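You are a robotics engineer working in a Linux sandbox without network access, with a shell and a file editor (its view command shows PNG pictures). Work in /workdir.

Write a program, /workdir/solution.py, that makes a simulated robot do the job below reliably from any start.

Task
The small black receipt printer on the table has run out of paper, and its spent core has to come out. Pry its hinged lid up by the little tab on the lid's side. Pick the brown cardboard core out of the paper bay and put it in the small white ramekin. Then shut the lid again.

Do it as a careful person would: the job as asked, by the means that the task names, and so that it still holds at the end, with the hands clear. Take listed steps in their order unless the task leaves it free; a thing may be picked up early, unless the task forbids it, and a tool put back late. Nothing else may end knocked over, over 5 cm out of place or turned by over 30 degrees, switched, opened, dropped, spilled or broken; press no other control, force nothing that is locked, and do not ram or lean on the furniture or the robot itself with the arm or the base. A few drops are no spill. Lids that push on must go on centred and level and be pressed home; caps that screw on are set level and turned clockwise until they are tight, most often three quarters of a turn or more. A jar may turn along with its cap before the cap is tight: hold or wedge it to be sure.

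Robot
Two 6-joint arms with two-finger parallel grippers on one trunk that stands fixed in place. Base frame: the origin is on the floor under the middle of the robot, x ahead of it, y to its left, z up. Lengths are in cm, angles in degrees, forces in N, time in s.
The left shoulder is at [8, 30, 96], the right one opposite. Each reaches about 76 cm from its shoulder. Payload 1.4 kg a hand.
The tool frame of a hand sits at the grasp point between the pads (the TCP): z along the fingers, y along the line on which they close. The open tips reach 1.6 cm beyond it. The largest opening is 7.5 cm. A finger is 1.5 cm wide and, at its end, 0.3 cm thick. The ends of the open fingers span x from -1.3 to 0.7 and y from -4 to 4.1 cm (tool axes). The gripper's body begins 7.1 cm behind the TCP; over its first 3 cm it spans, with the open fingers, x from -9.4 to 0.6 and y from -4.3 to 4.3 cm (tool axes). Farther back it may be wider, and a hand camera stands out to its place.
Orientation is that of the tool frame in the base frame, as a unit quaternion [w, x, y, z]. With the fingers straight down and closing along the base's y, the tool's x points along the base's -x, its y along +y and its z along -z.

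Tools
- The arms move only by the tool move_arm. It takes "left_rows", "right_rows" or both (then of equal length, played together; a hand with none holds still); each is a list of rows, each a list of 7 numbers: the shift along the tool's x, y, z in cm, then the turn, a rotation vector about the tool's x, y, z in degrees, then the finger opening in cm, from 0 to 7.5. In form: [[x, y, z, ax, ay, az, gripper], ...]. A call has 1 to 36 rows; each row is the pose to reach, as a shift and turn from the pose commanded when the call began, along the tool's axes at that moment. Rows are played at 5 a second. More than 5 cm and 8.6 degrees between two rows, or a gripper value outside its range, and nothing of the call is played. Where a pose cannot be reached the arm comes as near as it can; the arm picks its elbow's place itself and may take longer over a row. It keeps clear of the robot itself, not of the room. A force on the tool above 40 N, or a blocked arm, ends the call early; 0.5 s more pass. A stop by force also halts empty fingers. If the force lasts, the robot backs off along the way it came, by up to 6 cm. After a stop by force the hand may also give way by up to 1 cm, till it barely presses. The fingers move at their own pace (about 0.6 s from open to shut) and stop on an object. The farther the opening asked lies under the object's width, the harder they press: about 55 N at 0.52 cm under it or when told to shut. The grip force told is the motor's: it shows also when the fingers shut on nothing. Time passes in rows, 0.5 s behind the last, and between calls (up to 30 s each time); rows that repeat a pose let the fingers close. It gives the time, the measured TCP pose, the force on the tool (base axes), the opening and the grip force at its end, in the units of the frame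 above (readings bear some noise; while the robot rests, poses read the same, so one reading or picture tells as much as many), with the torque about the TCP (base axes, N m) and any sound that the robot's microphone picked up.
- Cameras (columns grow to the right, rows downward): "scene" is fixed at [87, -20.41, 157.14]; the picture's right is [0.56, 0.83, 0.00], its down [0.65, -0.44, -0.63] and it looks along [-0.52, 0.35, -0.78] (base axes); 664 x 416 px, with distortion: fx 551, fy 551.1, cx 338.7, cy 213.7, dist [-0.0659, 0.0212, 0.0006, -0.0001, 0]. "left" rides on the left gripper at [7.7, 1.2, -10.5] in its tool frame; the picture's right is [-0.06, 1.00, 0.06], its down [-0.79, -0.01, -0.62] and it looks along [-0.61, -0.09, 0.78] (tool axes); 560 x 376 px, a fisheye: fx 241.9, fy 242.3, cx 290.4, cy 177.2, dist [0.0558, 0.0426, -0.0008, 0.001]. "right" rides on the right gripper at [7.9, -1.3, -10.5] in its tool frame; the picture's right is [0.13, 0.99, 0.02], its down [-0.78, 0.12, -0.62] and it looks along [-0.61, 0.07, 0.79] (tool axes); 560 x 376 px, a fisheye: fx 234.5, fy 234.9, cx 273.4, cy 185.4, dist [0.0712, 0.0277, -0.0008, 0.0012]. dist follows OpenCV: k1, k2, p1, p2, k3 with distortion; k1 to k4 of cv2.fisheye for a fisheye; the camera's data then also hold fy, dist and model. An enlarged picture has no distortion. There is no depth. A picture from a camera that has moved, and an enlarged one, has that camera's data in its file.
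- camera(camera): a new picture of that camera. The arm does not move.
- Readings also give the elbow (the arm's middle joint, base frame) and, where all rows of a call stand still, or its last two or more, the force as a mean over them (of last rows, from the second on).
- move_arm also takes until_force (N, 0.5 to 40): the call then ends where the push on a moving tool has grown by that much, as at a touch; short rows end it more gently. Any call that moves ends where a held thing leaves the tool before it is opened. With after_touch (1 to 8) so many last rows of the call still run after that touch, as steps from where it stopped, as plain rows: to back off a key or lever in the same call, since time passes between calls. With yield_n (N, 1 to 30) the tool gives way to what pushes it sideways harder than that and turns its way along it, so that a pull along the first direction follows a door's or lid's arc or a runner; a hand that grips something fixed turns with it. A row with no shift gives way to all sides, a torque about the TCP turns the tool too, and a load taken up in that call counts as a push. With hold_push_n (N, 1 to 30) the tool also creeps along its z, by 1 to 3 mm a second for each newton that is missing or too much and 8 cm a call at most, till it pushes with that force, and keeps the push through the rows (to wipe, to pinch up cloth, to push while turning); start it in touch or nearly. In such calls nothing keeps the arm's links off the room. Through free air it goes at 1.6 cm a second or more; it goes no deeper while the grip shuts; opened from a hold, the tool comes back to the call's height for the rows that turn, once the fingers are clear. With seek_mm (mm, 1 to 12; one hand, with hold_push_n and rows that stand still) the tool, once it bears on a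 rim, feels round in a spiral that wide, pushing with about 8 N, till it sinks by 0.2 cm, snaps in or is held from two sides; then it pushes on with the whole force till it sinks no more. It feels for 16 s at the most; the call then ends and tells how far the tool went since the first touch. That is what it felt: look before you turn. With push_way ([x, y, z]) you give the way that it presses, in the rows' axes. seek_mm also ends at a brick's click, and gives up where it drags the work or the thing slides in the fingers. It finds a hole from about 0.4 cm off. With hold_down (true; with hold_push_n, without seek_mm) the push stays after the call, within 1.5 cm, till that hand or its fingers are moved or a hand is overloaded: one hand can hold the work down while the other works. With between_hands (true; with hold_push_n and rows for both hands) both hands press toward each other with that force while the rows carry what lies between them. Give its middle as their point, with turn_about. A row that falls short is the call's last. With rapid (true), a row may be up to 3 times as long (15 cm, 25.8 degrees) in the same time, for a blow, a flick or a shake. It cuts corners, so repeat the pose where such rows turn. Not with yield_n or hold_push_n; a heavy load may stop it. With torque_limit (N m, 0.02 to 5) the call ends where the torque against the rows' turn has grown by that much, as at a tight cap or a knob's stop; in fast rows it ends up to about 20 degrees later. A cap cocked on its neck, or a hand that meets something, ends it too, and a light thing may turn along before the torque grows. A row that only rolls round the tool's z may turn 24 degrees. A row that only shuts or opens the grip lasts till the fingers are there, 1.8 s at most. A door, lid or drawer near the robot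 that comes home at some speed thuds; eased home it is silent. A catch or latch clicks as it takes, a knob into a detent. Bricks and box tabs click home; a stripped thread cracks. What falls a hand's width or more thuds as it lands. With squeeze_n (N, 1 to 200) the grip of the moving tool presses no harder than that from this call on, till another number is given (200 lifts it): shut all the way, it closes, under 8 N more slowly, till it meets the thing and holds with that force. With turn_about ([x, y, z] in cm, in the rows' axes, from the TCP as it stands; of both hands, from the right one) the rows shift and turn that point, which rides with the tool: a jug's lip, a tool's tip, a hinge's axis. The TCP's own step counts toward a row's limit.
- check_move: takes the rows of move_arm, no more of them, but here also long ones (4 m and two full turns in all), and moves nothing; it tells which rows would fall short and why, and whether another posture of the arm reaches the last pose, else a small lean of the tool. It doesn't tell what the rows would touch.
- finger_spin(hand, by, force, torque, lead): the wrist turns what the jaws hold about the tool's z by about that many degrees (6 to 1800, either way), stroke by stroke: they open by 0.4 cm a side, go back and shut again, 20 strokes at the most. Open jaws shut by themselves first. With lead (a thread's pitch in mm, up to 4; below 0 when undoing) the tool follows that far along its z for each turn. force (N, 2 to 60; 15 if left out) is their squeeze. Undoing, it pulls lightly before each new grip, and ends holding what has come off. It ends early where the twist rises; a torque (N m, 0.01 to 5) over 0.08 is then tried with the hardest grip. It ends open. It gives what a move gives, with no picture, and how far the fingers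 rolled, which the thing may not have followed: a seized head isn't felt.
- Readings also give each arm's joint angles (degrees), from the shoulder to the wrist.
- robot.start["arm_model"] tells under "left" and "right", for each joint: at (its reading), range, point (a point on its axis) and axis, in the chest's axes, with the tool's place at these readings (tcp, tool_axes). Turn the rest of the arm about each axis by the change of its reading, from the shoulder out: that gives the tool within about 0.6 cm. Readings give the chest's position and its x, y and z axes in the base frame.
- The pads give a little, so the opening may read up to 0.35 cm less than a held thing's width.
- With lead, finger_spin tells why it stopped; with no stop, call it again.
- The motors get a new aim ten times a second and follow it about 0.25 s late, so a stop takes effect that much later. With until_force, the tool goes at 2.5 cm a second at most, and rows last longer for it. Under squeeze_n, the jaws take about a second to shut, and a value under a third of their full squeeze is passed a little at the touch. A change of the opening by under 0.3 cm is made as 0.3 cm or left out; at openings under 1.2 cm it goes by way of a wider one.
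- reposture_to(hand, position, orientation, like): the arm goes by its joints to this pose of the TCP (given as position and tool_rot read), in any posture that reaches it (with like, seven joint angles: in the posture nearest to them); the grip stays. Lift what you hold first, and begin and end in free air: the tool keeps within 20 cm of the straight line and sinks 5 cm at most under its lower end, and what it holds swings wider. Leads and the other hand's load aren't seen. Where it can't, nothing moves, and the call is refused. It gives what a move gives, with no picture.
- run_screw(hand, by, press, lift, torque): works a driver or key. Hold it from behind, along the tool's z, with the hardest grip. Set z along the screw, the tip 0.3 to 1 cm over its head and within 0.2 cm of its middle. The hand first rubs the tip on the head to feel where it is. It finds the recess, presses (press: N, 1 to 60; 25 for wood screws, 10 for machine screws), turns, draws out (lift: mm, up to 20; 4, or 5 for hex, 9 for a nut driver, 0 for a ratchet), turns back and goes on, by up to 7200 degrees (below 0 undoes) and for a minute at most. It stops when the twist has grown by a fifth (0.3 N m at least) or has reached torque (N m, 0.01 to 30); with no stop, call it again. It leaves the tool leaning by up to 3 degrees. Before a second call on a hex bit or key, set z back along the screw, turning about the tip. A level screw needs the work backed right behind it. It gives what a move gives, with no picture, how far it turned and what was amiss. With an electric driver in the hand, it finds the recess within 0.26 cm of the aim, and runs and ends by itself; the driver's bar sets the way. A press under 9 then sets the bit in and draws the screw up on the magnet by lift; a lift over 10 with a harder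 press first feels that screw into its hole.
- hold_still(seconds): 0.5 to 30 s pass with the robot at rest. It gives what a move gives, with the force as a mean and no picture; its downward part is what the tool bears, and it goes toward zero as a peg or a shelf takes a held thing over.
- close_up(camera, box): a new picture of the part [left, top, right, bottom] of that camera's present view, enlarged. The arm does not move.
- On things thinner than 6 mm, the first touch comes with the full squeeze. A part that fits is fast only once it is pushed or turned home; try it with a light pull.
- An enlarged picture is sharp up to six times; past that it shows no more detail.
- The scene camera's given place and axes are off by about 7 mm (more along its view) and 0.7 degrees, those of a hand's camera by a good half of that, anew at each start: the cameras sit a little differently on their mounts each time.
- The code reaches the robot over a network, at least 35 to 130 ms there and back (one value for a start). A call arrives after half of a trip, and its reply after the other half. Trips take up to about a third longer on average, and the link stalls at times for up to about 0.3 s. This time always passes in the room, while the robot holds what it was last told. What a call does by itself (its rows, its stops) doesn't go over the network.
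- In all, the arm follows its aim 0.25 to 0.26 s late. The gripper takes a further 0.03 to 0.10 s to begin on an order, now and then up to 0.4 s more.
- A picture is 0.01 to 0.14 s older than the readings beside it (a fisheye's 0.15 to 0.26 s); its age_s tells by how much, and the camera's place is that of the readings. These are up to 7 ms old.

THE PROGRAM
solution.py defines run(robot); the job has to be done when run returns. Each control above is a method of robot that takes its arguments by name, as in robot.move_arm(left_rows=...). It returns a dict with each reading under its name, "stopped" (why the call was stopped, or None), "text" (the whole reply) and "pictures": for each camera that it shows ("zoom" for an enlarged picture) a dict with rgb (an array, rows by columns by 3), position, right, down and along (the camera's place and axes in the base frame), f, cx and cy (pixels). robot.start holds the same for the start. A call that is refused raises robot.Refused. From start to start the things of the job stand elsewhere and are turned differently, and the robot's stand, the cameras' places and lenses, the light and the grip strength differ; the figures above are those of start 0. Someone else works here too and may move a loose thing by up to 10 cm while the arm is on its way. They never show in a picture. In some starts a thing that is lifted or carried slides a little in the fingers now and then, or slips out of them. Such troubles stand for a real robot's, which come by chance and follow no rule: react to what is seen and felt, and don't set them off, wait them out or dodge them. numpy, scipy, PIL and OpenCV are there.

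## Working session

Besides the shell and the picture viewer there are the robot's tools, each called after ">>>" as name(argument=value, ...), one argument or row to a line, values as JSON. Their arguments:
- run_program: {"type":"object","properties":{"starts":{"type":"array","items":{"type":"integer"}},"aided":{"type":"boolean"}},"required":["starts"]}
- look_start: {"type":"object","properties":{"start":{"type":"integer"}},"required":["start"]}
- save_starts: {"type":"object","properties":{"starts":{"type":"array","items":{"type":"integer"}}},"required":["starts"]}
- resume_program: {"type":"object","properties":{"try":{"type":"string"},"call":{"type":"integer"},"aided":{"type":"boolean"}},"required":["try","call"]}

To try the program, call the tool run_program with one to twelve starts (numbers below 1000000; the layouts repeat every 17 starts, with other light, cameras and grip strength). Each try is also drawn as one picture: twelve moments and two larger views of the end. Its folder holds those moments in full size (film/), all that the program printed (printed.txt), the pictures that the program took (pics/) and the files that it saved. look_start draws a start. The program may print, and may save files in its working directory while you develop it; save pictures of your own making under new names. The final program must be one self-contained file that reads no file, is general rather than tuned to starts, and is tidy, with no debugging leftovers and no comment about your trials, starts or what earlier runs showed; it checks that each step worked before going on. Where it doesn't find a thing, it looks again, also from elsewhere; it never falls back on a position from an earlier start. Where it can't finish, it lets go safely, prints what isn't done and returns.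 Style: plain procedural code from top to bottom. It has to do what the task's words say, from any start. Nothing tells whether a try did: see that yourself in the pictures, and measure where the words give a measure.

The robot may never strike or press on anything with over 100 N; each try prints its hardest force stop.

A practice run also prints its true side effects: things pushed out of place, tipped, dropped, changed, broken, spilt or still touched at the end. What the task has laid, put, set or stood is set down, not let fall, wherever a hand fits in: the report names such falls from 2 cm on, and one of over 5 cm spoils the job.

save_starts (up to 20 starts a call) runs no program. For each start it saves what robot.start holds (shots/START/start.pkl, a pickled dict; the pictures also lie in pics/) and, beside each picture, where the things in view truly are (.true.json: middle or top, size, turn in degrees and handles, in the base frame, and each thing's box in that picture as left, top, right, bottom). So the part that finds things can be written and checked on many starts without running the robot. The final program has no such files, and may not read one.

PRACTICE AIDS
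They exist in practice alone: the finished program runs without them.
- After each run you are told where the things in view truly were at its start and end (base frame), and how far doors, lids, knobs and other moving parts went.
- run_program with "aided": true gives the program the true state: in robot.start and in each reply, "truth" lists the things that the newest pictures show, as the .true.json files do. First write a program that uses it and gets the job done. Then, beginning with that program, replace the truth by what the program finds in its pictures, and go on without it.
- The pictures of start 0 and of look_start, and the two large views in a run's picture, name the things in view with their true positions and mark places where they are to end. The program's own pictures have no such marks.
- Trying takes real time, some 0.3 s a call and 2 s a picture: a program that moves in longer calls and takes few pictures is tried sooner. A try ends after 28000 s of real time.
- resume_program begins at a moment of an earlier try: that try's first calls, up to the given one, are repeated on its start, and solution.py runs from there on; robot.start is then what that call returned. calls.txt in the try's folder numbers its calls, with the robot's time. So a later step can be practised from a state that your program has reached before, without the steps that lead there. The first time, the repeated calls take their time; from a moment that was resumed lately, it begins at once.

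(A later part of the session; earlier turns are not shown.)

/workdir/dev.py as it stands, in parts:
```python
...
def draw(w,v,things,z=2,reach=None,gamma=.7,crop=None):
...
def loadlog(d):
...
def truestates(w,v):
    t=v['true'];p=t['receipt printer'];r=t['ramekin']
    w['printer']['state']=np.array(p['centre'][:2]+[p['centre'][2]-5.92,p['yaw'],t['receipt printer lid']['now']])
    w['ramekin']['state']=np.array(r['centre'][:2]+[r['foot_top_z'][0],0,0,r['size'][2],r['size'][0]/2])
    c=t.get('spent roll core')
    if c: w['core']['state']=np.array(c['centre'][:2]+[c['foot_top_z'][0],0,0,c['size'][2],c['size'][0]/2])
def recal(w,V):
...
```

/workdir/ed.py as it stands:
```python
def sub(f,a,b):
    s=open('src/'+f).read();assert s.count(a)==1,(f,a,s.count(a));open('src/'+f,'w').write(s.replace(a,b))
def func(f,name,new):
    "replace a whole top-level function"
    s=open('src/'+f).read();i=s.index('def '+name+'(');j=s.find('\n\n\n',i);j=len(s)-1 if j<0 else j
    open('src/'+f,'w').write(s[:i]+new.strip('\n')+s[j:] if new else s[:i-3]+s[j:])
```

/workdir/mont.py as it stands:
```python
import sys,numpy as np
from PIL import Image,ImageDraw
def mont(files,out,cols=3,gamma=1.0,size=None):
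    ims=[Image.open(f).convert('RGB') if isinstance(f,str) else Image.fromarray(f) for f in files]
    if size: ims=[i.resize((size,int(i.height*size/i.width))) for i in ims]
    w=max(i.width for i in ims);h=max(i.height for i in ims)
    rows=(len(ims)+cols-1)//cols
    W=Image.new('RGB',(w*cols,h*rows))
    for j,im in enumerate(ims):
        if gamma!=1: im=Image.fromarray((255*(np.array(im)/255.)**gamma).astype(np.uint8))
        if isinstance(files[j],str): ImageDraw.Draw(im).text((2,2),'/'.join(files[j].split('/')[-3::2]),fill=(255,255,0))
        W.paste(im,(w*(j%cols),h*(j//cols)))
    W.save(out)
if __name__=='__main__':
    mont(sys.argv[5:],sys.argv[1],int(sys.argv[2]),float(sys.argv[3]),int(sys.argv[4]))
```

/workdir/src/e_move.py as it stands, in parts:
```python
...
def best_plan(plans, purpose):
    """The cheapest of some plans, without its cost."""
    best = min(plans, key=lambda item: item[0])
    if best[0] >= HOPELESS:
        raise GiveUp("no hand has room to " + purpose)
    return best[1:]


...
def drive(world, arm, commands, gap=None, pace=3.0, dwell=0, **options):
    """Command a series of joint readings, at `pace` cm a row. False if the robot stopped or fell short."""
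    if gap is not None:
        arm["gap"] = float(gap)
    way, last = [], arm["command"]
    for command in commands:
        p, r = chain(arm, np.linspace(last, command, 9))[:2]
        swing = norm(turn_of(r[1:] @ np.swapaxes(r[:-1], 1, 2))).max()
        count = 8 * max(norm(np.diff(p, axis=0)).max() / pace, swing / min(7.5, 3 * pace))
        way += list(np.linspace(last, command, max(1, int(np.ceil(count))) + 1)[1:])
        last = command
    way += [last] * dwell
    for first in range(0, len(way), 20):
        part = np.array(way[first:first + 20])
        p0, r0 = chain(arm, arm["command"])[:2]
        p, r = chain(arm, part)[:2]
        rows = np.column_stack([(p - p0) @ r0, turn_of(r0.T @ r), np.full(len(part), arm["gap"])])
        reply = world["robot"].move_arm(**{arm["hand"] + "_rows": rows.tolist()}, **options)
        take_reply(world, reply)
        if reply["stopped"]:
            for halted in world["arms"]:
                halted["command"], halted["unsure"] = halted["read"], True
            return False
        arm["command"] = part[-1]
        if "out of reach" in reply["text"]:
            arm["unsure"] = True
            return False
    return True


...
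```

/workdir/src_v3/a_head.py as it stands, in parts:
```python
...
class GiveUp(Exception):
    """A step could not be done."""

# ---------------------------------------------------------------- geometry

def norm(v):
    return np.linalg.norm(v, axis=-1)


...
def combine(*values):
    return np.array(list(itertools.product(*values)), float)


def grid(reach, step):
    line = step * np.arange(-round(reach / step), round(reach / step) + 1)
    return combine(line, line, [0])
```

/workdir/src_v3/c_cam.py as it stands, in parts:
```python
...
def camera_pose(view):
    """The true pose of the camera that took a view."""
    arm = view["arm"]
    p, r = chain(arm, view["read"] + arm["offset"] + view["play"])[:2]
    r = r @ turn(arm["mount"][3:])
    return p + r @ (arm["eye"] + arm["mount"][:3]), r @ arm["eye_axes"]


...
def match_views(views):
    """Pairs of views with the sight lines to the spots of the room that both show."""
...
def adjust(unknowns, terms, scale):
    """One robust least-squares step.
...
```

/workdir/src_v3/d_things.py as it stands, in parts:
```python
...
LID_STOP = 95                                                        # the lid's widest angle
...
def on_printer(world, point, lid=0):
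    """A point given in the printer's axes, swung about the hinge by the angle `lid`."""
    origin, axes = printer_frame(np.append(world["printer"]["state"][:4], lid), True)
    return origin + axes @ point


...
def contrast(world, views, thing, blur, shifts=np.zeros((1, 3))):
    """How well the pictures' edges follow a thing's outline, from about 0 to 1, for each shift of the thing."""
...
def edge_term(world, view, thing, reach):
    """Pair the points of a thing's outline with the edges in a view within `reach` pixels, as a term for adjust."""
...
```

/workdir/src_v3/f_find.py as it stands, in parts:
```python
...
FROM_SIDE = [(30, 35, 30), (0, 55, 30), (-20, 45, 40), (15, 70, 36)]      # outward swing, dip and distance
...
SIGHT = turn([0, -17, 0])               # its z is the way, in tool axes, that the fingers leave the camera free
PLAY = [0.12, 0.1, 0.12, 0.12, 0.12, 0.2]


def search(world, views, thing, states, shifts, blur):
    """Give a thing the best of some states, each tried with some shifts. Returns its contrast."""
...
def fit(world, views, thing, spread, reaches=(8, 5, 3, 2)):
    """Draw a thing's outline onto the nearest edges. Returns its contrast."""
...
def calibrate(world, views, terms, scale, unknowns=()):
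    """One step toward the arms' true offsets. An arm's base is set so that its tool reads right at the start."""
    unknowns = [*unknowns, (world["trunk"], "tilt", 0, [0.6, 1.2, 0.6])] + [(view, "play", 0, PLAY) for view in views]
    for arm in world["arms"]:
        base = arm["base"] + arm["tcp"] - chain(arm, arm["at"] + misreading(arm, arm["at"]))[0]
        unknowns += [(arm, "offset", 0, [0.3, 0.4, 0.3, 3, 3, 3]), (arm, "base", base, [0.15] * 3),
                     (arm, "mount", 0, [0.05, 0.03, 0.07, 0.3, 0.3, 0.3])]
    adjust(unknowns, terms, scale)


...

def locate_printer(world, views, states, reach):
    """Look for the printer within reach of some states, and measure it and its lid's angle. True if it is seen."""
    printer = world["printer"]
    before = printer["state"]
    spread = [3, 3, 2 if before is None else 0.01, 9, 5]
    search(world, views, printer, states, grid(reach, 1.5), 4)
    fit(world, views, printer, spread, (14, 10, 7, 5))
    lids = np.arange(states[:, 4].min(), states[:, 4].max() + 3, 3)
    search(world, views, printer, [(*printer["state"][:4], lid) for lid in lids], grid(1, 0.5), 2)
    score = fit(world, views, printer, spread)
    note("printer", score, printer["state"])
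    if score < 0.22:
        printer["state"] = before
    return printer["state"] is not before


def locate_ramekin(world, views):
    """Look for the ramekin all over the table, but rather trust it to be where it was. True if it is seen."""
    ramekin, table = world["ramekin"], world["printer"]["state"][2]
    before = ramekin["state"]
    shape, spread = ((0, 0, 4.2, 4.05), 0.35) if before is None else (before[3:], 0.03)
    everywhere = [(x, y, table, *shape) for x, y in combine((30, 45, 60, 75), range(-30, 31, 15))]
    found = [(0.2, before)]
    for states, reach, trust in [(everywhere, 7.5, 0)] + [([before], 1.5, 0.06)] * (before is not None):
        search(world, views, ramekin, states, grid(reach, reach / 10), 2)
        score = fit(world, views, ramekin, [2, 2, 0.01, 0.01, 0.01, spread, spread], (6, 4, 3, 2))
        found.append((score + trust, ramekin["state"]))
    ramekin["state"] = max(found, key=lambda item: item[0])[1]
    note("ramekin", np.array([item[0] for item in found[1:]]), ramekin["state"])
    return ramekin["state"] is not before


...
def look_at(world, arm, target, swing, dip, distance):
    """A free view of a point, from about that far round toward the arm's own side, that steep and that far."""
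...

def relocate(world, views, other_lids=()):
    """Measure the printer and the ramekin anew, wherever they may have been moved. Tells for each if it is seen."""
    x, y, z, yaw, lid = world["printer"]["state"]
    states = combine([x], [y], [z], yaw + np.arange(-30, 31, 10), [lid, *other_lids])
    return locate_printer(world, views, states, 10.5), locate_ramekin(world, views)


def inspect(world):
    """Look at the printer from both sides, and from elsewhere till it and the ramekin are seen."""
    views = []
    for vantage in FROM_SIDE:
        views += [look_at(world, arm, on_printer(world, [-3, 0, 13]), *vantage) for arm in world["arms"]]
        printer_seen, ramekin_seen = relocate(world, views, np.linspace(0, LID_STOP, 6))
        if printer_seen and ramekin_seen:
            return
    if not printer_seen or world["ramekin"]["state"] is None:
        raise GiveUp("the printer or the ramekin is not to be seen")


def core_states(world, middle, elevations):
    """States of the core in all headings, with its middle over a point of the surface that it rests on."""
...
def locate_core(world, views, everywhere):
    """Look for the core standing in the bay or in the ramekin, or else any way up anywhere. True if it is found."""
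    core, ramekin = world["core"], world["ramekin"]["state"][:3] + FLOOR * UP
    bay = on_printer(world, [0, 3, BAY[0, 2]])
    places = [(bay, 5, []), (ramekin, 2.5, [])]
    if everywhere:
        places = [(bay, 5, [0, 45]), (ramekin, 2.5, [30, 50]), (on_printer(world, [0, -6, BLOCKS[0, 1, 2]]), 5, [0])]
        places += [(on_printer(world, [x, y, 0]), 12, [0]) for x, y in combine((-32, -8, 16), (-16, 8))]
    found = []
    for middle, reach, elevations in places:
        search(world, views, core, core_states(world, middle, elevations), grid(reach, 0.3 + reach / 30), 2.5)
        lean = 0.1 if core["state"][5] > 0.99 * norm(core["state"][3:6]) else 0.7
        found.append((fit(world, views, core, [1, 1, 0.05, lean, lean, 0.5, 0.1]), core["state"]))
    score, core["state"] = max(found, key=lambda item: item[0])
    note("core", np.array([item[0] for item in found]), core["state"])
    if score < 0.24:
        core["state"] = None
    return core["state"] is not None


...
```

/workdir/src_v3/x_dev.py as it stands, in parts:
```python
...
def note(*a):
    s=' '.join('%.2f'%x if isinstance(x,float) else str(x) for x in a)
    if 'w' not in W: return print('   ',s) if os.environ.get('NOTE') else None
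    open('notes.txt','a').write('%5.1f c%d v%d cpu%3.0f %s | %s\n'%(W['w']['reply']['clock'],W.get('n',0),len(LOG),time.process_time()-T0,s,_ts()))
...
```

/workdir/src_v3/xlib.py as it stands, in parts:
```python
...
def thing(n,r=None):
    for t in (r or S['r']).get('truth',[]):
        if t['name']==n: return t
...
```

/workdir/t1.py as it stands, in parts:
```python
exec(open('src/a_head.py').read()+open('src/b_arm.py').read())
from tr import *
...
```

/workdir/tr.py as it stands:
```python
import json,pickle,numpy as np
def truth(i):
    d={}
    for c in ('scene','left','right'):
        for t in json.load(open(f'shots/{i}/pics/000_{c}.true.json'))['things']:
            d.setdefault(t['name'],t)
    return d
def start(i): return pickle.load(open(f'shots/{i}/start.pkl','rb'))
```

```bash
cd /workdir; export OMP_NUM_THREADS=1 OPENBLAS_NUM_THREADS=1; cat > t33.py <<'E'
from dev import *
ims=[]
for d in ('016_start108','016_start114'):
    w,V=loadlog(d);V=V[1:8]+V[9:16];truestates(w,V[-1]);T=w['printer']['state'].copy()
    w['trunk']['tilt']=np.zeros(3)
    for a in w['arms']: a.update(offset=np.zeros(6),base=np.zeros(3),mount=np.zeros(6))
    for v in V: v['pose']=camera_pose(v)
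    matches = [(match_misses, pair) for pair in match_views(V)]
    for scale in (30, 10, 4, 2): calibrate(w, V, matches, scale)
    P=w['printer'];print(d,T)
    for blur in (4,3,2):
        t=time.time();res=[]
        for s in combine((48, 64), (-26, -10, 6, 22), [75], range(-170, 0, 10), [0]):
            res.append((search(w,V,P,[s],grid(7.5,1.5),blur),P['state']))
        res.sort(key=lambda x:-x[0]);print(blur,time.time()-t,[(round(a,2),b[[0,1,3]]) for a,b in res[:5]])
    P['state']=T.copy();print(fit(w,V,P,[3,3,2,9,5],(14,10,7,5,8,5,3,2)),P['state'],np.array([contrast(w,[v],P,1)[0] for v in V]))
    ims+=[draw(w,V[k],[P],1) for k in (0,3,7,10)]
mont(ims,4) if 0 else cv2.imwrite('v/m.png',np.vstack([np.hstack(ims[:4]),np.hstack(ims[4:])])[...,::-1])
E
python3 t33.py
```

```text
016_start108 [ 57.2  -12.9   75.18 -94.    -0.  ]
4 4.707763195037842 [(np.float64(0.16), array([ 52.5, -13. , -90. ])), (np.float64(0.16), array([  58.,  -13., -100.])), (np.float64(0.14), array([ 59.5, -13. , -90. ])), (np.float64(0.13), array([ 58. , -11.5, -80. ])), (np.float64(0.12), array([  52.5,  -13. , -100. ]))]
3 4.6610095500946045 [(np.float64(0.16), array([  58.,  -13., -100.])), (np.float64(0.15), array([ 52.5, -13. , -90. ])), (np.float64(0.14), array([ 58., -13., -90.])), (np.float64(0.13), array([ 61., -16., -10.])), (np.float64(0.13), array([ 58. , -11.5, -80. ]))]
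2 4.1344640254974365 [(np.float64(0.15), array([  58.,  -13., -100.])), (np.float64(0.14), array([ 58., -13., -90.])), (np.float64(0.13), array([ 61., -16., -10.])), (np.float64(0.13), array([ 52.5, -13. , -90. ])), (np.float64(0.11), array([ 58. , -11.5, -80. ]))]
0.28726520362898206 [ 57.14 -12.78  74.94 -93.85   0.23] [0.19 0.27 0.28 0.25 0.15 0.21 0.27 0.25 0.13 0.27 0.3  0.08 0.37 0.42]
016_start114 [ 56.8  -11.7   75.98 -95.    -0.  ]
4 5.219248056411743 [(np.float64(0.19), array([ 52.5, -11.5, -90. ])), (np.float64(0.18), array([  58. ,  -11.5, -100. ])), (np.float64(0.16), array([ 58. , -11.5, -90. ])), (np.float64(0.16), array([  52.5,  -11.5, -100. ])), (np.float64(0.14), array([ 54. , -11.5, -80. ]))]
3 5.014117002487183 [(np.float64(0.18), array([  58. ,  -11.5, -100. ])), (np.float64(0.17), array([ 52.5, -11.5, -90. ])), (np.float64(0.17), array([ 58. , -11.5, -90. ])), (np.float64(0.14), array([  52.5,  -11.5, -100. ])), (np.float64(0.13), array([ 54. , -11.5, -80. ]))]
2 4.773078680038452 [(np.float64(0.17), array([ 58. , -11.5, -90. ])), (np.float64(0.17), array([  58. ,  -11.5, -100. ])), (np.float64(0.16), array([ 52.5, -11.5, -90. ])), (np.float64(0.11), array([  52.5,  -11.5, -100. ])), (np.float64(0.11), array([ 61. , -14.5, -10. ]))]
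0.3092797259377757 [ 57.15 -11.5   75.55 -93.96   0.96] [0.28 0.33 0.39 0.37 0.19 0.32 0.35 0.28 0.14 0.22 0.19 0.15 0.17 0.28]
```

View /workdir/v/m.png

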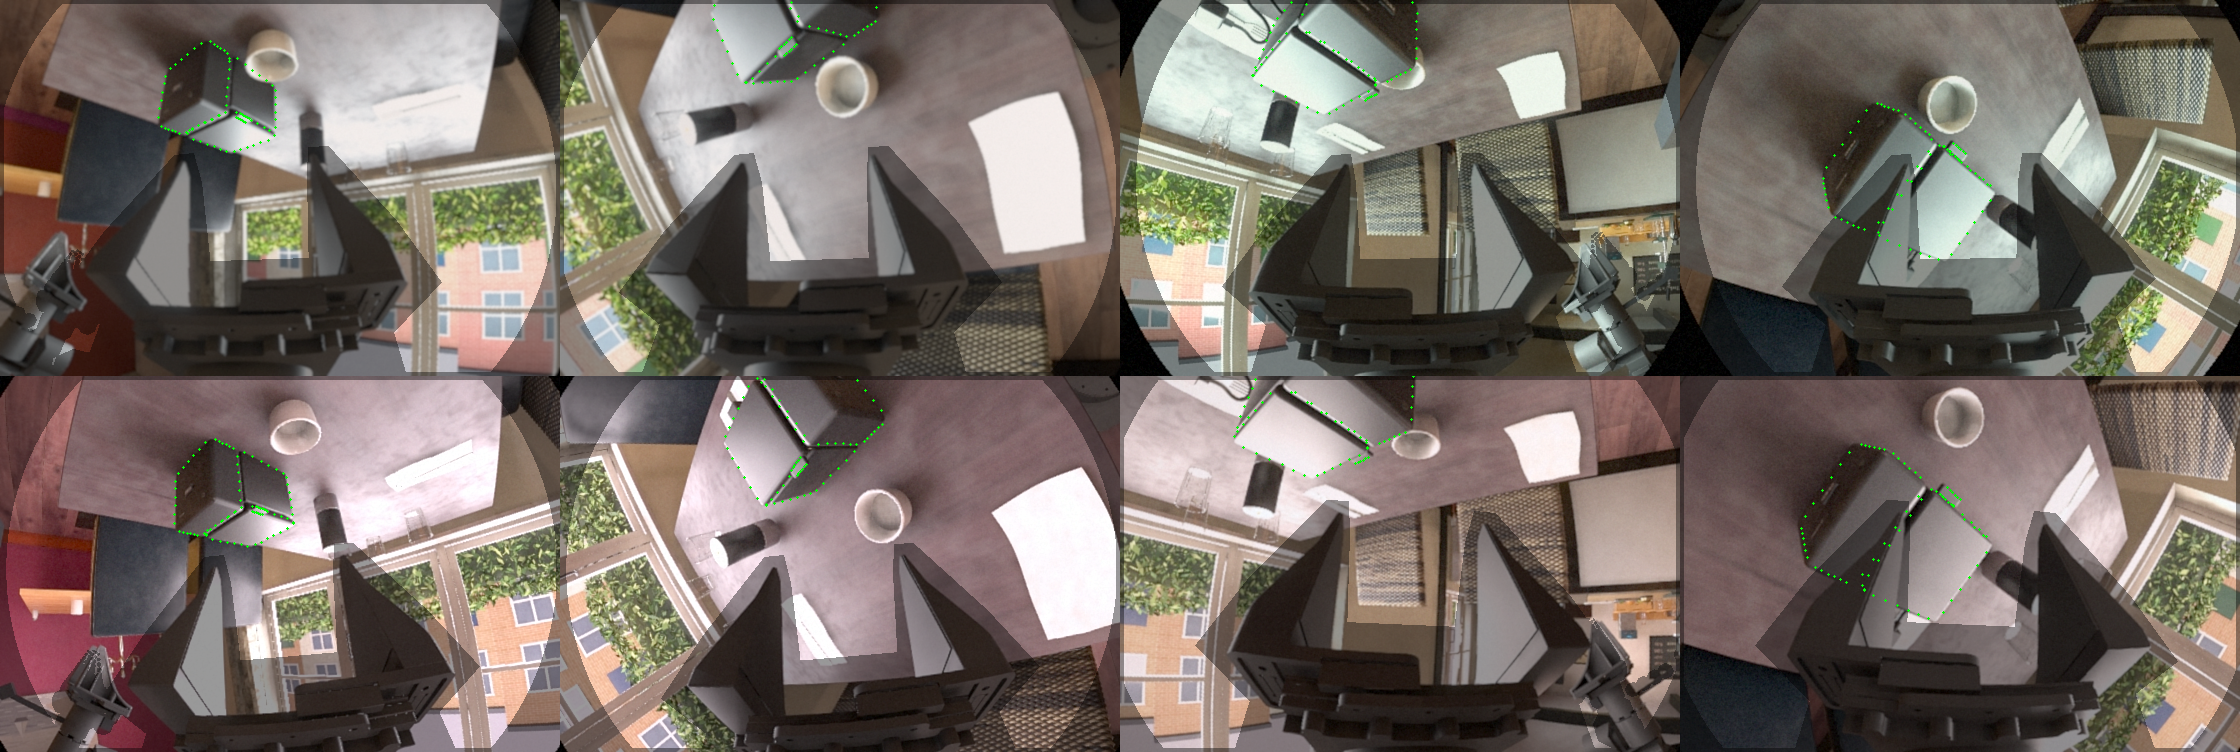

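```bash
cd /workdir; export OMP_NUM_THREADS=1 OPENBLAS_NUM_THREADS=1; python3 - <<'E'
from ed import *
func('f_find.py','search','''
def search(world, views, thing, states, shifts, blur, count=1):
    """The few best of some states of a thing, each tried with some shifts."""
    found = []
    for state in states:
        thing["state"] = np.array(state, float)
        scores = contrast(world, views, thing, blur, shifts)
        thing["state"][:3] += shifts[scores.argmax()]
        found.append((-scores.max(), thing["state"]))
    return [state for _, state in sorted(found, key=first)[:count]]
''')
func('f_find.py','fit','''
def fit(world, views, thing, states, spread, reaches=(8, 5, 3, 2), unknowns=()):
    """Draw a thing's outline onto the nearest edges, from each of some states. Returns the best contrast and state."""
    found = []
    for state in states:
        thing["state"] = state.copy()
        for reach in reaches:
            terms = [edge_term(world, view, thing, reach) for view in views]
            adjust([(thing, "state", state, spread), *unknowns], terms, 1.5 * reach)
        found.append((contrast(world, views, thing, 1)[0], thing["state"]))
    return max(found, key=first)


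def joint_play(views):
    """The little by which the joints stand off their readings in each view, as unknowns for adjust."""
    return [(view, "play", 0, [0.12, 0.1, 0.12, 0.12, 0.12, 0.2]) for view in views]
''')
sub('f_find.py','PLAY = [0.12, 0.1, 0.12, 0.12, 0.12, 0.2]\n','')
sub('f_find.py','[0.6, 1.2, 0.6])] + [(view, "play", 0, PLAY) for view in views]','[0.6, 1.2, 0.6]), *joint_play(views)]')
func('f_find.py','locate_printer','''
def locate_printer(world, views, states, reach):
    """Look for the printer within reach of some states, and measure it and its lid's angle. True if it is seen."""
    printer = world["printer"]
    before = printer["state"]
    spread = [3, 3, 2 if before is None else 0.01, 9, 5]
    lids = np.arange(states[:, 4].min(), states[:, 4].max() + 3, 3)
    states = search(world, views, printer, states, grid(reach, 1.5), 4, 4)
    _, rough = fit(world, views, printer, states, spread, (14, 10, 7, 5, 3))
    states = search(world, views, printer, [(*rough[:4], lid) for lid in lids], grid(1, 0.5), 2)
    score, state = fit(world, views, printer, states, spread, unknowns=joint_play(views))
    note("printer", score, state)
    printer["state"] = state if score > 0.23 - 0.0015 * len(views) else before
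    return printer["state"] is not before
''')
sub('f_find.py','''        search(world, views, ramekin, states, grid(reach, reach / 10), 2)
        score = fit(world, views, ramekin, [2, 2, 0.01, 0.01, 0.01, spread, spread], (6, 4, 3, 2))
        found.append((score + trust, ramekin["state"]))
''','''        states = search(world, views, ramekin, states, grid(reach, reach / 10), 2, 2)
        score, state = fit(world, views, ramekin, states, [2, 2, 0.01, 0.01, 0.01, spread, spread], (6, 4, 3, 2))
        found.append((score + trust, state))
''')
sub('f_find.py','''        search(world, views, core, core_states(world, middle, elevations), grid(reach, 0.3 + reach / 30), 2.5)
        lean = 0.1 if core["state"][5] > 0.99 * norm(core["state"][3:6]) else 0.7
        found.append((fit(world, views, core, [1, 1, 0.05, lean, lean, 0.5, 0.1]), core["state"]))
''','''        state, = search(world, views, core, core_states(world, middle, elevations), grid(reach, 0.3 + reach / 30), 2.5)
        lean = 0.1 if state[5] > 0.99 * norm(state[3:6]) else 0.7
        found.append(fit(world, views, core, [state], [1, 1, 0.05, lean, lean, 0.5, 0.1]))
''')
func('f_find.py','relocate','''
def relocate(world, views, other_lids=()):
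    """Measure the printer and the ramekin anew, wherever they may have been moved. True if the printer is seen."""
    x, y, z, yaw, lid = world["printer"]["state"]
    seen = locate_printer(world, views, combine([x], [y], [z], yaw + np.arange(-30, 31, 10), [lid, *other_lids]), 10.5)
    locate_ramekin(world, views)
    return seen
''')
func('f_find.py','inspect','''
def inspect(world):
    """Look at the printer from both sides, and from elsewhere till it is seen and the ramekin is known."""
    views = []
    for vantage in FROM_SIDE:
        views += [look_at(world, arm, on_printer(world, [-3, 0, 13]), *vantage) for arm in world["arms"]]
        if relocate(world, views, np.linspace(0, LID_STOP, 6)) and world["ramekin"]["state"] is not None:
            return
    raise GiveUp("the printer or the ramekin is not to be seen")
''')
sub('a_head.py','''# ---------------------------------------------------------------- geometry
''','''def first(item):
    return item[0]


# ---------------------------------------------------------------- geometry
''')
sub('e_move.py','''    for first in range(0, len(way), 20):
        part = np.array(way[first:first + 20])''','''    for done in range(0, len(way), 20):
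        part = np.array(way[done:done + 20])''')
E
sed -i 's/key=lambda item: item\[0\]/key=first/' src/[a-w]_*.py; grep -n "first" src/[a-w]_*.py | grep -v key=first
cat > t34.py <<'E'
from dev import *
for d in sys.argv[1:]:
    w,V=loadlog(d);t=V[15]['true'];w['ramekin']['state']=None;t0=time.time();print(d,t['receipt printer']['centre'],t['receipt printer']['yaw'],t['ramekin']['centre']);recal(w,V);print('   ',w['printer']['state'],time.time()-t0)
E
NOTE=1 python3 t34.py 016_start108 016_start112 & NOTE=1 python3 t34.py 016_start114 016_start110 > o1.txt; wait; cat o1.txt;  sh mk.sh src/x_dev.py
```

```text
src/a_head.py:3:The joint readings are some degrees off, so each arm first calibrates itself from its own camera's
src/a_head.py:28:def first(item):
016_start108 [57.2, -12.9, 81.1] -94.0 [57.5, -0.4, 77.2]
    printer 0.29 [ 57.14 -12.79  74.93 -93.81   0.23]
    ramekin [0.37] [57.51 -0.23 75.16 -0.    0.    4.03  4.1 ]
    [ 57.18 -12.78  75.16 -93.91   0.68] 15.064149141311646
016_start112 [57.4, -5.3, 80.6] -95.0 [64.1, 11.7, 76.8]
    printer 0.39 [ 57.46  -5.25  74.48 -95.29   0.59]
    ramekin [0.26] [64.16 11.65 74.72 -0.   -0.    4.13  3.85]
    [ 57.5   -5.26  74.72 -95.48   0.62] 15.04991602897644
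016_start114 [56.8, -11.7, 81.9] -95.0 [56.7, 4.9, 78.0]
    printer 0.31 [ 57.17 -11.49  75.55 -93.98   0.8 ]
    ramekin [0.37] [56.83  4.98 75.99 -0.   -0.    4.03  3.71]
    [ 57.09 -11.63  75.99 -94.25   0.54] 14.843810558319092
016_start110 [56.1, -4.8, 81.2] -96.0 [59.1, 10.6, 77.2]
    printer 0.39 [ 56.1   -4.65  75.1  -95.37   0.31]
    ramekin [0.35] [59.07 10.69 75.3  -0.   -0.    3.95  4.28]
    [ 56.13  -4.73  75.3  -95.53   0.18] 14.18684434890747
```

>>> run_program(
  starts=[103,105,112,115,116,117,118,119],
  aided=true,
)

```text
start 103: the program ran to its end; ended at 343 s after 166 calls; force stops 0; side effects: none; picture: runs/020_start103/film.png
truly, at the start (base frame, cm): receipt printer lid middle [57.3, -12.1, 85.3], turned to -0.0 degrees (shut 0.0, open 95.0); spent roll core middle [57.1, -12.1, 79.0], turned 177.0 degrees; ramekin middle [63.1, 1.8, 76.5], turned 20.0 degrees; napkin middle [37.2, 22.6, 74.3], its own corners [[43.6, 32.2, 74.3], [32.8, 32.9, 74.3], [31.2, 13.3, 74.3], [42.0, 12.5, 74.3]], 100% lying open; receipt printer feed button middle [44.9, -11.5, 81.3], slid to -0.0 (shut 0.0, open 0.2); receipt printer middle [54.1, -12.0, 80.2], turned -93.0 degrees; receipt printer cord middle [62.2, -21.4, 76.0]; receipt printer plug middle [64.3, -27.4, 76.5], turned 175.0 degrees; fork middle [66.4, -26.6, 74.6], turned -3.0 degrees; napkin middle [67.6, -26.3, 74.3], its own corners [[61.2, -35.8, 74.3], [72.0, -36.6, 74.3], [73.6, -16.9, 74.3], [62.8, -16.1, 74.3]], 100% lying open
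truly, at the end (base frame, cm): receipt printer lid middle [57.2, -12.2, 85.3], turned to -0.0 degrees (shut 0.0, open 95.0); spent roll core middle [61.6, 2.6, 78.3], turned -166.0 degrees; ramekin middle [63.1, 1.8, 76.5], turned 20.0 degrees; napkin middle [37.2, 22.6, 74.3], its own corners [[43.6, 32.2, 74.3], [32.8, 32.9, 74.3], [31.2, 13.3, 74.3], [42.0, 12.5, 74.3]], 100% lying open; receipt printer feed button middle [44.8, -11.5, 81.3], slid to -0.0 (shut 0.0, open 0.2); receipt printer middle [54.1, -12.1, 80.2], turned -93.0 degrees; receipt printer plug middle [64.3, -27.5, 76.5], turned 175.0 degrees; receipt printer cord middle [62.2, -21.4, 76.1]; fork middle [66.4, -26.6, 74.6], turned -3.0 degrees
truly, parts that move: receipt printer lid turns from 0 (shut) to 95 (open) degrees: -0 at the start, -0 to 93.7 on the way, -0 at the end; receipt printer feed button slides from 0 (shut) to 2 (open) mm: -0 at the start, -0 to -0 on the way, -0 at the end
Done: the core is in the ramekin and the lid is shut.

start 105: the program ran to its end; ended at 273 s after 143 calls; force stops 0; side effects: none; picture: runs/020_start105/film.png
truly, at the start (base frame, cm): receipt printer lid middle [59.0, -14.0, 85.1], turned to -0.0 degrees (shut 0.0, open 95.0); ramekin middle [60.3, 8.8, 76.3], turned -178.0 degrees; receipt printer plug middle [54.9, -30.4, 76.3], turned 136.0 degrees; receipt printer cord middle [57.0, -24.3, 75.8]; fork middle [57.0, -31.0, 74.4], turned -42.0 degrees; napkin middle [58.1, -31.5, 74.1], its own corners [[47.1, -34.9, 74.1], [55.1, -42.3, 74.1], [68.7, -28.0, 74.1], [60.8, -20.6, 74.1]], 100% lying open; receipt printer middle [56.6, -11.9, 80.0], turned -132.0 degrees; receipt printer feed button middle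 [49.7, -5.7, 81.1], slid to -0.0 (shut 0.0, open 0.2); napkin middle [65.1, 25.6, 74.1], its own corners [[76.1, 29.1, 74.1], [68.2, 36.4, 74.1], [54.5, 22.1, 74.1], [62.5, 14.8, 74.1]], 100% lying open; table lantern middle [79.0, -25.2, 80.8], turned 138.0 degrees
truly, at the end (base frame, cm): receipt printer lid middle [59.0, -14.0, 85.1], turned to -0.0 degrees (shut 0.0, open 95.0); spent roll core middle [60.3, 8.5, 78.8], turned 139.0 degrees; ramekin middle [60.3, 8.8, 76.3], turned -178.0 degrees; receipt printer plug middle [54.9, -30.4, 76.3], turned 136.0 degrees; receipt printer cord middle [57.0, -24.3, 75.8]; fork middle [57.0, -31.0, 74.4], turned -42.0 degrees; napkin middle [58.1, -31.5, 74.1], its own corners [[47.1, -34.9, 74.1], [55.1, -42.3, 74.1], [68.7, -28.0, 74.1], [60.8, -20.6, 74.1]], 100% lying open; receipt printer feed button middle [49.7, -5.7, 81.1], slid to -0.0 (shut 0.0, open 0.2); receipt printer middle [56.6, -11.9, 80.0], turned -132.0 degrees; napkin middle [65.1, 25.6, 74.1], its own corners [[76.1, 29.1, 74.1], [68.2, 36.4, 74.1], [54.5, 22.1, 74.1], [62.5, 14.8, 74.1]], 100% lying open
truly, parts that move: receipt printer lid turns from 0 (shut) to 95 (open) degrees: -0 at the start, -0 to 90.1 on the way, -0 at the end; receipt printer feed button slides from 0 (shut) to 2 (open) mm: -0 at the start, -0 to -0 on the way, -0 at the end
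Done: the core is in the ramekin and the lid is shut.

start 112: the program ran to its end; ended at 251 s after 135 calls; force stops 0; side effects: none; picture: runs/020_start112/film.png
truly, at the start (base frame, cm): receipt printer lid middle [60.5, -5.5, 85.7], turned to -0.0 degrees (shut 0.0, open 95.0); spent roll core middle [60.4, -5.6, 79.5], turned 175.0 degrees; ramekin middle [64.1, 11.7, 76.8], turned 56.0 degrees; napkin middle [41.8, 29.9, 74.7], its own corners [[48.6, 39.2, 74.7], [37.8, 40.4, 74.7], [35.4, 20.8, 74.7], [46.2, 19.6, 74.7]], 100% lying open; receipt printer feed button middle [48.2, -4.5, 81.6], slid to -0.0 (shut 0.0, open 0.2); receipt printer middle [57.4, -5.3, 80.6], turned -95.0 degrees; receipt printer plug middle [67.0, -21.1, 76.9], turned 173.0 degrees; receipt printer cord middle [65.1, -15.0, 76.4]; fork middle [69.1, -20.4, 75.0], turned -5.0 degrees; napkin middle [70.3, -20.1, 74.7], its own corners [[63.5, -29.4, 74.7], [74.3, -30.6, 74.7], [76.7, -11.0, 74.7], [65.9, -9.8, 74.7]], 100% lying open
truly, at the end (base frame, cm): receipt printer lid middle [60.5, -5.5, 85.7], turned to -0.0 degrees (shut 0.0, open 95.0); spent roll core middle [64.0, 12.1, 78.9], turned 161.0 degrees; ramekin middle [64.1, 11.7, 76.8], turned 56.0 degrees; napkin middle [41.8, 29.9, 74.7], its own corners [[48.6, 39.2, 74.7], [37.8, 40.4, 74.7], [35.4, 20.8, 74.7], [46.2, 19.6, 74.7]], 100% lying open; receipt printer feed button middle [48.2, -4.5, 81.6], slid to -0.0 (shut 0.0, open 0.2); receipt printer middle [57.4, -5.3, 80.6], turned -95.0 degrees; receipt printer plug middle [67.0, -21.1, 76.9], turned 173.0 degrees
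truly, parts that move: receipt printer lid turns from 0 (shut) to 95 (open) degrees: -0 at the start, -0 to 94.7 on the way, -0 at the end; receipt printer feed button slides from 0 (shut) to 2 (open) mm: -0 at the start, -0 to -0 on the way, -0 at the end
Done: the core is in the ramekin and the lid is shut.

start 115: the program ran to its end; ended at 255 s after 135 calls; force stops 0; side effects: none; picture: runs/020_start115/film.png
truly, at the start (base frame, cm): receipt printer lid middle [59.0, -8.6, 86.8], turned to -0.0 degrees (shut 0.0, open 95.0); spent roll core middle [58.8, -8.6, 80.9], turned 174.0 degrees; ramekin middle [45.9, 11.1, 78.0], turned -135.0 degrees; napkin middle [40.7, 27.1, 75.8], its own corners [[47.5, 36.3, 75.8], [36.8, 37.6, 75.8], [34.2, 18.0, 75.8], [44.9, 16.7, 75.8]], 100% lying open; receipt printer feed button middle [46.6, -7.4, 82.7], slid to -0.0 (shut 0.0, open 0.2); receipt printer middle [55.8, -8.3, 81.7], turned -96.0 degrees; receipt printer plug middle [65.3, -24.3, 78.0], turned 172.0 degrees; receipt printer cord middle [63.5, -18.1, 77.5]; fork middle [67.4, -23.5, 76.0], turned -6.0 degrees; napkin middle [68.6, -23.3, 75.8], its own corners [[61.7, -32.5, 75.8], [72.5, -33.8, 75.8], [75.1, -14.2, 75.8], [64.3, -12.9, 75.8]], 100% lying open
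truly, at the end (base frame, cm): receipt printer lid middle [59.0, -8.7, 86.8], turned to -0.0 degrees (shut 0.0, open 95.0); spent roll core middle [46.0, 10.8, 80.4], turned -147.0 degrees; ramekin middle [45.9, 11.1, 78.0], turned -135.0 degrees; napkin middle [40.7, 27.1, 75.8], its own corners [[47.5, 36.3, 75.8], [36.8, 37.6, 75.8], [34.2, 18.0, 75.8], [44.9, 16.7, 75.8]], 100% lying open; receipt printer feed button middle [46.7, -7.4, 82.7], slid to -0.0 (shut 0.0, open 0.2); receipt printer middle [55.9, -8.4, 81.7], turned -96.0 degrees; receipt printer plug middle [65.3, -24.3, 78.0], turned 172.0 degrees; receipt printer cord middle [63.5, -18.2, 77.5]
truly, parts that move: receipt printer lid turns from 0 (shut) to 95 (open) degrees: -0 at the start, -0 to 93.9 on the way, -0 at the end; receipt printer feed button slides from 0 (shut) to 2 (open) mm: -0 at the start, -0 to -0 on the way, -0 at the end
Done: the core is in the ramekin and the lid is shut.

start 116: the program ran to its end; ended at 255 s after 131 calls; force stops 0; side effects: none; picture: runs/020_start116/film.png
truly, at the start (base frame, cm): receipt printer lid middle [60.1, -5.7, 86.2], turned to -0.0 degrees (shut 0.0, open 95.0); spent roll core middle [60.0, -5.7, 80.2], turned -179.0 degrees; ramekin middle [51.4, 10.2, 77.3], turned 145.0 degrees; napkin middle [37.5, 27.4, 75.3], its own corners [[43.1, 37.4, 75.3], [32.3, 37.3, 75.3], [32.2, 17.6, 75.3], [43.0, 17.6, 75.3]], 100% lying open; receipt printer feed button middle [47.7, -6.0, 82.2], slid to -0.0 (shut 0.0, open 0.2); receipt printer middle [57.0, -5.8, 81.1], turned -89.0 degrees; receipt printer plug middle [68.4, -20.5, 77.4], turned 179.0 degrees; receipt printer cord middle [65.8, -14.6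, 77.0]; fork middle [70.3, -19.5, 75.5], turned 1.0 degrees; napkin middle [71.5, -19.1, 75.3], its own corners [[65.9, -29.1, 75.3], [76.7, -29.0, 75.3], [76.8, -9.3, 75.3], [66.0, -9.3, 75.2]], 100% lying open
truly, at the end (base frame, cm): receipt printer lid middle [60.1, -5.7, 86.2], turned to -0.0 degrees (shut 0.0, open 95.0); spent roll core middle [51.3, 9.9, 79.6], turned 167.0 degrees; ramekin middle [51.4, 10.2, 77.3], turned 145.0 degrees; napkin middle [37.5, 27.4, 75.3], its own corners [[43.1, 37.4, 75.3], [32.3, 37.3, 75.3], [32.2, 17.6, 75.3], [43.0, 17.6, 75.3]], 100% lying open; receipt printer feed button middle [47.7, -6.0, 82.2], slid to -0.0 (shut 0.0, open 0.2); receipt printer middle [57.0, -5.8, 81.1], turned -89.0 degrees
truly, parts that move: receipt printer lid turns from 0 (shut) to 95 (open) degrees: -0 at the start, -0 to 95 on the way, -0 at the end; receipt printer feed button slides from 0 (shut) to 2 (open) mm: -0 at the start, -0 to -0 on the way, -0 at the end
Done: the core is in the ramekin and the lid is shut.

start 117: the program ran to its end; ended at 260 s after 140 calls; force stops 0; side effects: none; picture: runs/020_start117/film.png
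truly, at the start (base frame, cm): receipt printer lid middle [57.6, -15.1, 85.5], turned to -0.0 degrees (shut 0.0, open 95.0); spent roll core middle [57.4, -15.1, 79.2], turned 174.0 degrees; ramekin middle [62.5, -1.0, 76.6], turned -103.0 degrees; napkin middle [39.0, 20.5, 74.6], its own corners [[45.8, 29.7, 74.6], [35.0, 30.9, 74.6], [32.5, 11.4, 74.6], [43.3, 10.1, 74.6]], 100% lying open; receipt printer feed button middle [45.2, -13.9, 81.5], slid to -0.0 (shut 0.0, open 0.2); receipt printer middle [54.4, -14.8, 80.4], turned -96.0 degrees; receipt printer cord middle [62.1, -24.6, 76.3]; receipt printer plug middle [64.0, -30.7, 76.7], turned 172.0 degrees; fork middle [66.0, -30.0, 74.8], turned -5.0 degrees; napkin middle [67.3, -29.7, 74.6], its own corners [[60.5, -39.0, 74.6], [71.2, -40.2, 74.6], [73.7, -20.6, 74.6], [62.9, -19.4, 74.5]], 100% lying open; table lantern middle [80.3, -12.2, 81.2], turned 175.0 degrees
truly, at the end (base frame, cm): receipt printer lid middle [57.6, -15.1, 85.5], turned to -0.0 degrees (shut 0.0, open 95.0); spent roll core middle [62.8, -1.1, 78.6], turned 121.0 degrees; ramekin middle [62.5, -1.0, 76.6], turned -103.0 degrees; receipt printer feed button middle [45.2, -14.0, 81.5], slid to -0.0 (shut 0.0, open 0.2); napkin middle [39.0, 20.5, 74.6], its own corners [[45.8, 29.7, 74.6], [35.0, 30.9, 74.6], [32.5, 11.4, 74.6], [43.3, 10.1, 74.6]], 100% lying open; receipt printer middle [54.4, -14.8, 80.4], turned -96.0 degrees; receipt printer plug middle [64.0, -30.7, 76.7], turned 172.0 degrees; receipt printer cord middle [62.1, -24.6, 76.3]; fork middle [66.0, -30.0, 74.8], turned -5.0 degrees; napkin middle [67.3, -29.7, 74.6], its own corners [[60.5, -39.0, 74.6], [71.2, -40.2, 74.6], [73.7, -20.6, 74.6],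 [62.9, -19.4, 74.5]], 100% lying open
truly, parts that move: receipt printer lid turns from 0 (shut) to 95 (open) degrees: -0 at the start, -0 to 94.9 on the way, -0 at the end; receipt printer feed button slides from 0 (shut) to 2 (open) mm: -0 at the start, -0 to -0 on the way, -0 at the end
Done: the core is in the ramekin and the lid is shut.

start 118: the program ran to its end; ended at 245 s after 131 calls; force stops 0; side effects: none; picture: runs/020_start118/film.png
truly, at the start (base frame, cm): receipt printer lid middle [57.5, -9.1, 85.1], turned to -0.0 degrees (shut 0.0, open 95.0); spent roll core middle [57.4, -9.1, 78.7], turned -179.0 degrees; ramekin middle [49.6, 5.6, 76.0], turned 60.0 degrees; napkin middle [35.2, 24.2, 74.1], its own corners [[41.0, 34.2, 74.1], [30.2, 34.2, 74.1], [29.8, 14.5, 74.1], [40.7, 14.4, 74.1]], 100% lying open; receipt printer feed button middle [45.1, -9.3, 81.0], slid to -0.0 (shut 0.0, open 0.2); receipt printer middle [54.4, -9.2, 80.0], turned -89.0 degrees; receipt printer plug middle [65.6, -23.9, 76.3], turned 179.0 degrees; receipt printer cord middle [63.1, -18.0, 75.8]; fork middle [67.6, -23.0, 74.3], turned 1.0 degrees; napkin middle [68.8, -22.6, 74.1], its own corners [[63.0, -32.5, 74.1], [73.8, -32.6, 74.1], [74.2, -12.8, 74.1], [63.4, -12.8, 74.1]], 100% lying open
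truly, at the end (base frame, cm): receipt printer lid middle [57.6, -9.1, 85.1], turned to -0.0 degrees (shut 0.0, open 95.0); spent roll core middle [49.3, 5.4, 78.1], turned -146.0 degrees; ramekin middle [49.6, 5.6, 76.0], turned 60.0 degrees; napkin middle [35.2, 24.2, 74.1], its own corners [[41.0, 34.2, 74.1], [30.2, 34.2, 74.1], [29.8, 14.5, 74.1], [40.7, 14.4, 74.1]], 100% lying open; receipt printer feed button middle [45.2, -9.3, 81.0], slid to -0.0 (shut 0.0, open 0.2); receipt printer middle [54.4, -9.2, 80.0], turned -89.0 degrees; receipt printer plug middle [65.6, -23.9, 76.3], turned 179.0 degrees; receipt printer cord middle [63.1, -18.0, 75.8]
truly, parts that move: receipt printer lid turns from 0 (shut) to 95 (open) degrees: -0 at the start, -0 to 94.7 on the way, -0 at the end; receipt printer feed button slides from 0 (shut) to 2 (open) mm: -0 at the start, -0 to -0 on the way, -0 at the end
Done: the core is in the ramekin and the lid is shut.

start 119: the program ran to its end; ended at 275 s after 147 calls; force stops 0; side effects: none; picture: runs/020_start119/film.png
truly, at the start (base frame, cm): receipt printer lid middle [63.5, 0.2, 85.7], turned to -0.0 degrees (shut 0.0, open 95.0); ramekin middle [42.4, 5.0, 76.9], turned 175.0 degrees; napkin middle [25.1, 12.1, 74.7], its own corners [[23.4, 23.4, 74.7], [14.9, 16.6, 74.7], [27.1, 1.1, 74.7], [35.5, 7.9, 74.7]], 100% lying open; receipt printer feed button middle [54.0, -7.7, 81.6], slid to -0.0 (shut 0.0, open 0.2); napkin middle [67.3, 42.7, 74.7], its own corners [[65.5, 54.0, 74.7], [57.1, 47.2, 74.7], [69.3, 31.7, 74.7], [77.7, 38.5, 74.7]], 100% lying open; receipt printer middle [61.1, -1.8, 80.6], turned -50.0 degrees; fork middle [68.4, 44.0, 74.9], turned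 -138.0 degrees; table lantern middle [77.4, 18.4, 81.3], turned -140.0 degrees; receipt printer cord middle [73.4, -3.2, 76.4]
truly, at the end (base frame, cm): receipt printer lid middle [63.6, 0.1, 85.7], turned to -0.0 degrees (shut 0.0, open 95.0); spent roll core middle [42.6, 5.1, 79.2], turned 164.0 degrees; ramekin middle [42.4, 5.0, 76.9], turned 175.0 degrees; napkin middle [25.1, 12.1, 74.7], its own corners [[23.4, 23.4, 74.7], [14.9, 16.6, 74.7], [27.1, 1.1, 74.7], [35.5, 7.9, 74.7]], 100% lying open; receipt printer feed button middle [54.0, -7.8, 81.6], slid to -0.0 (shut 0.0, open 0.2)
truly, parts that move: receipt printer lid turns from 0 (shut) to 95 (open) degrees: -0 at the start, -0 to 91.8 on the way, -0 at the end; receipt printer feed button slides from 0 (shut) to 2 (open) mm: -0 at the start, -0 to -0 on the way, -0 at the end
Done: the core is in the ramekin and the lid is shut.
```

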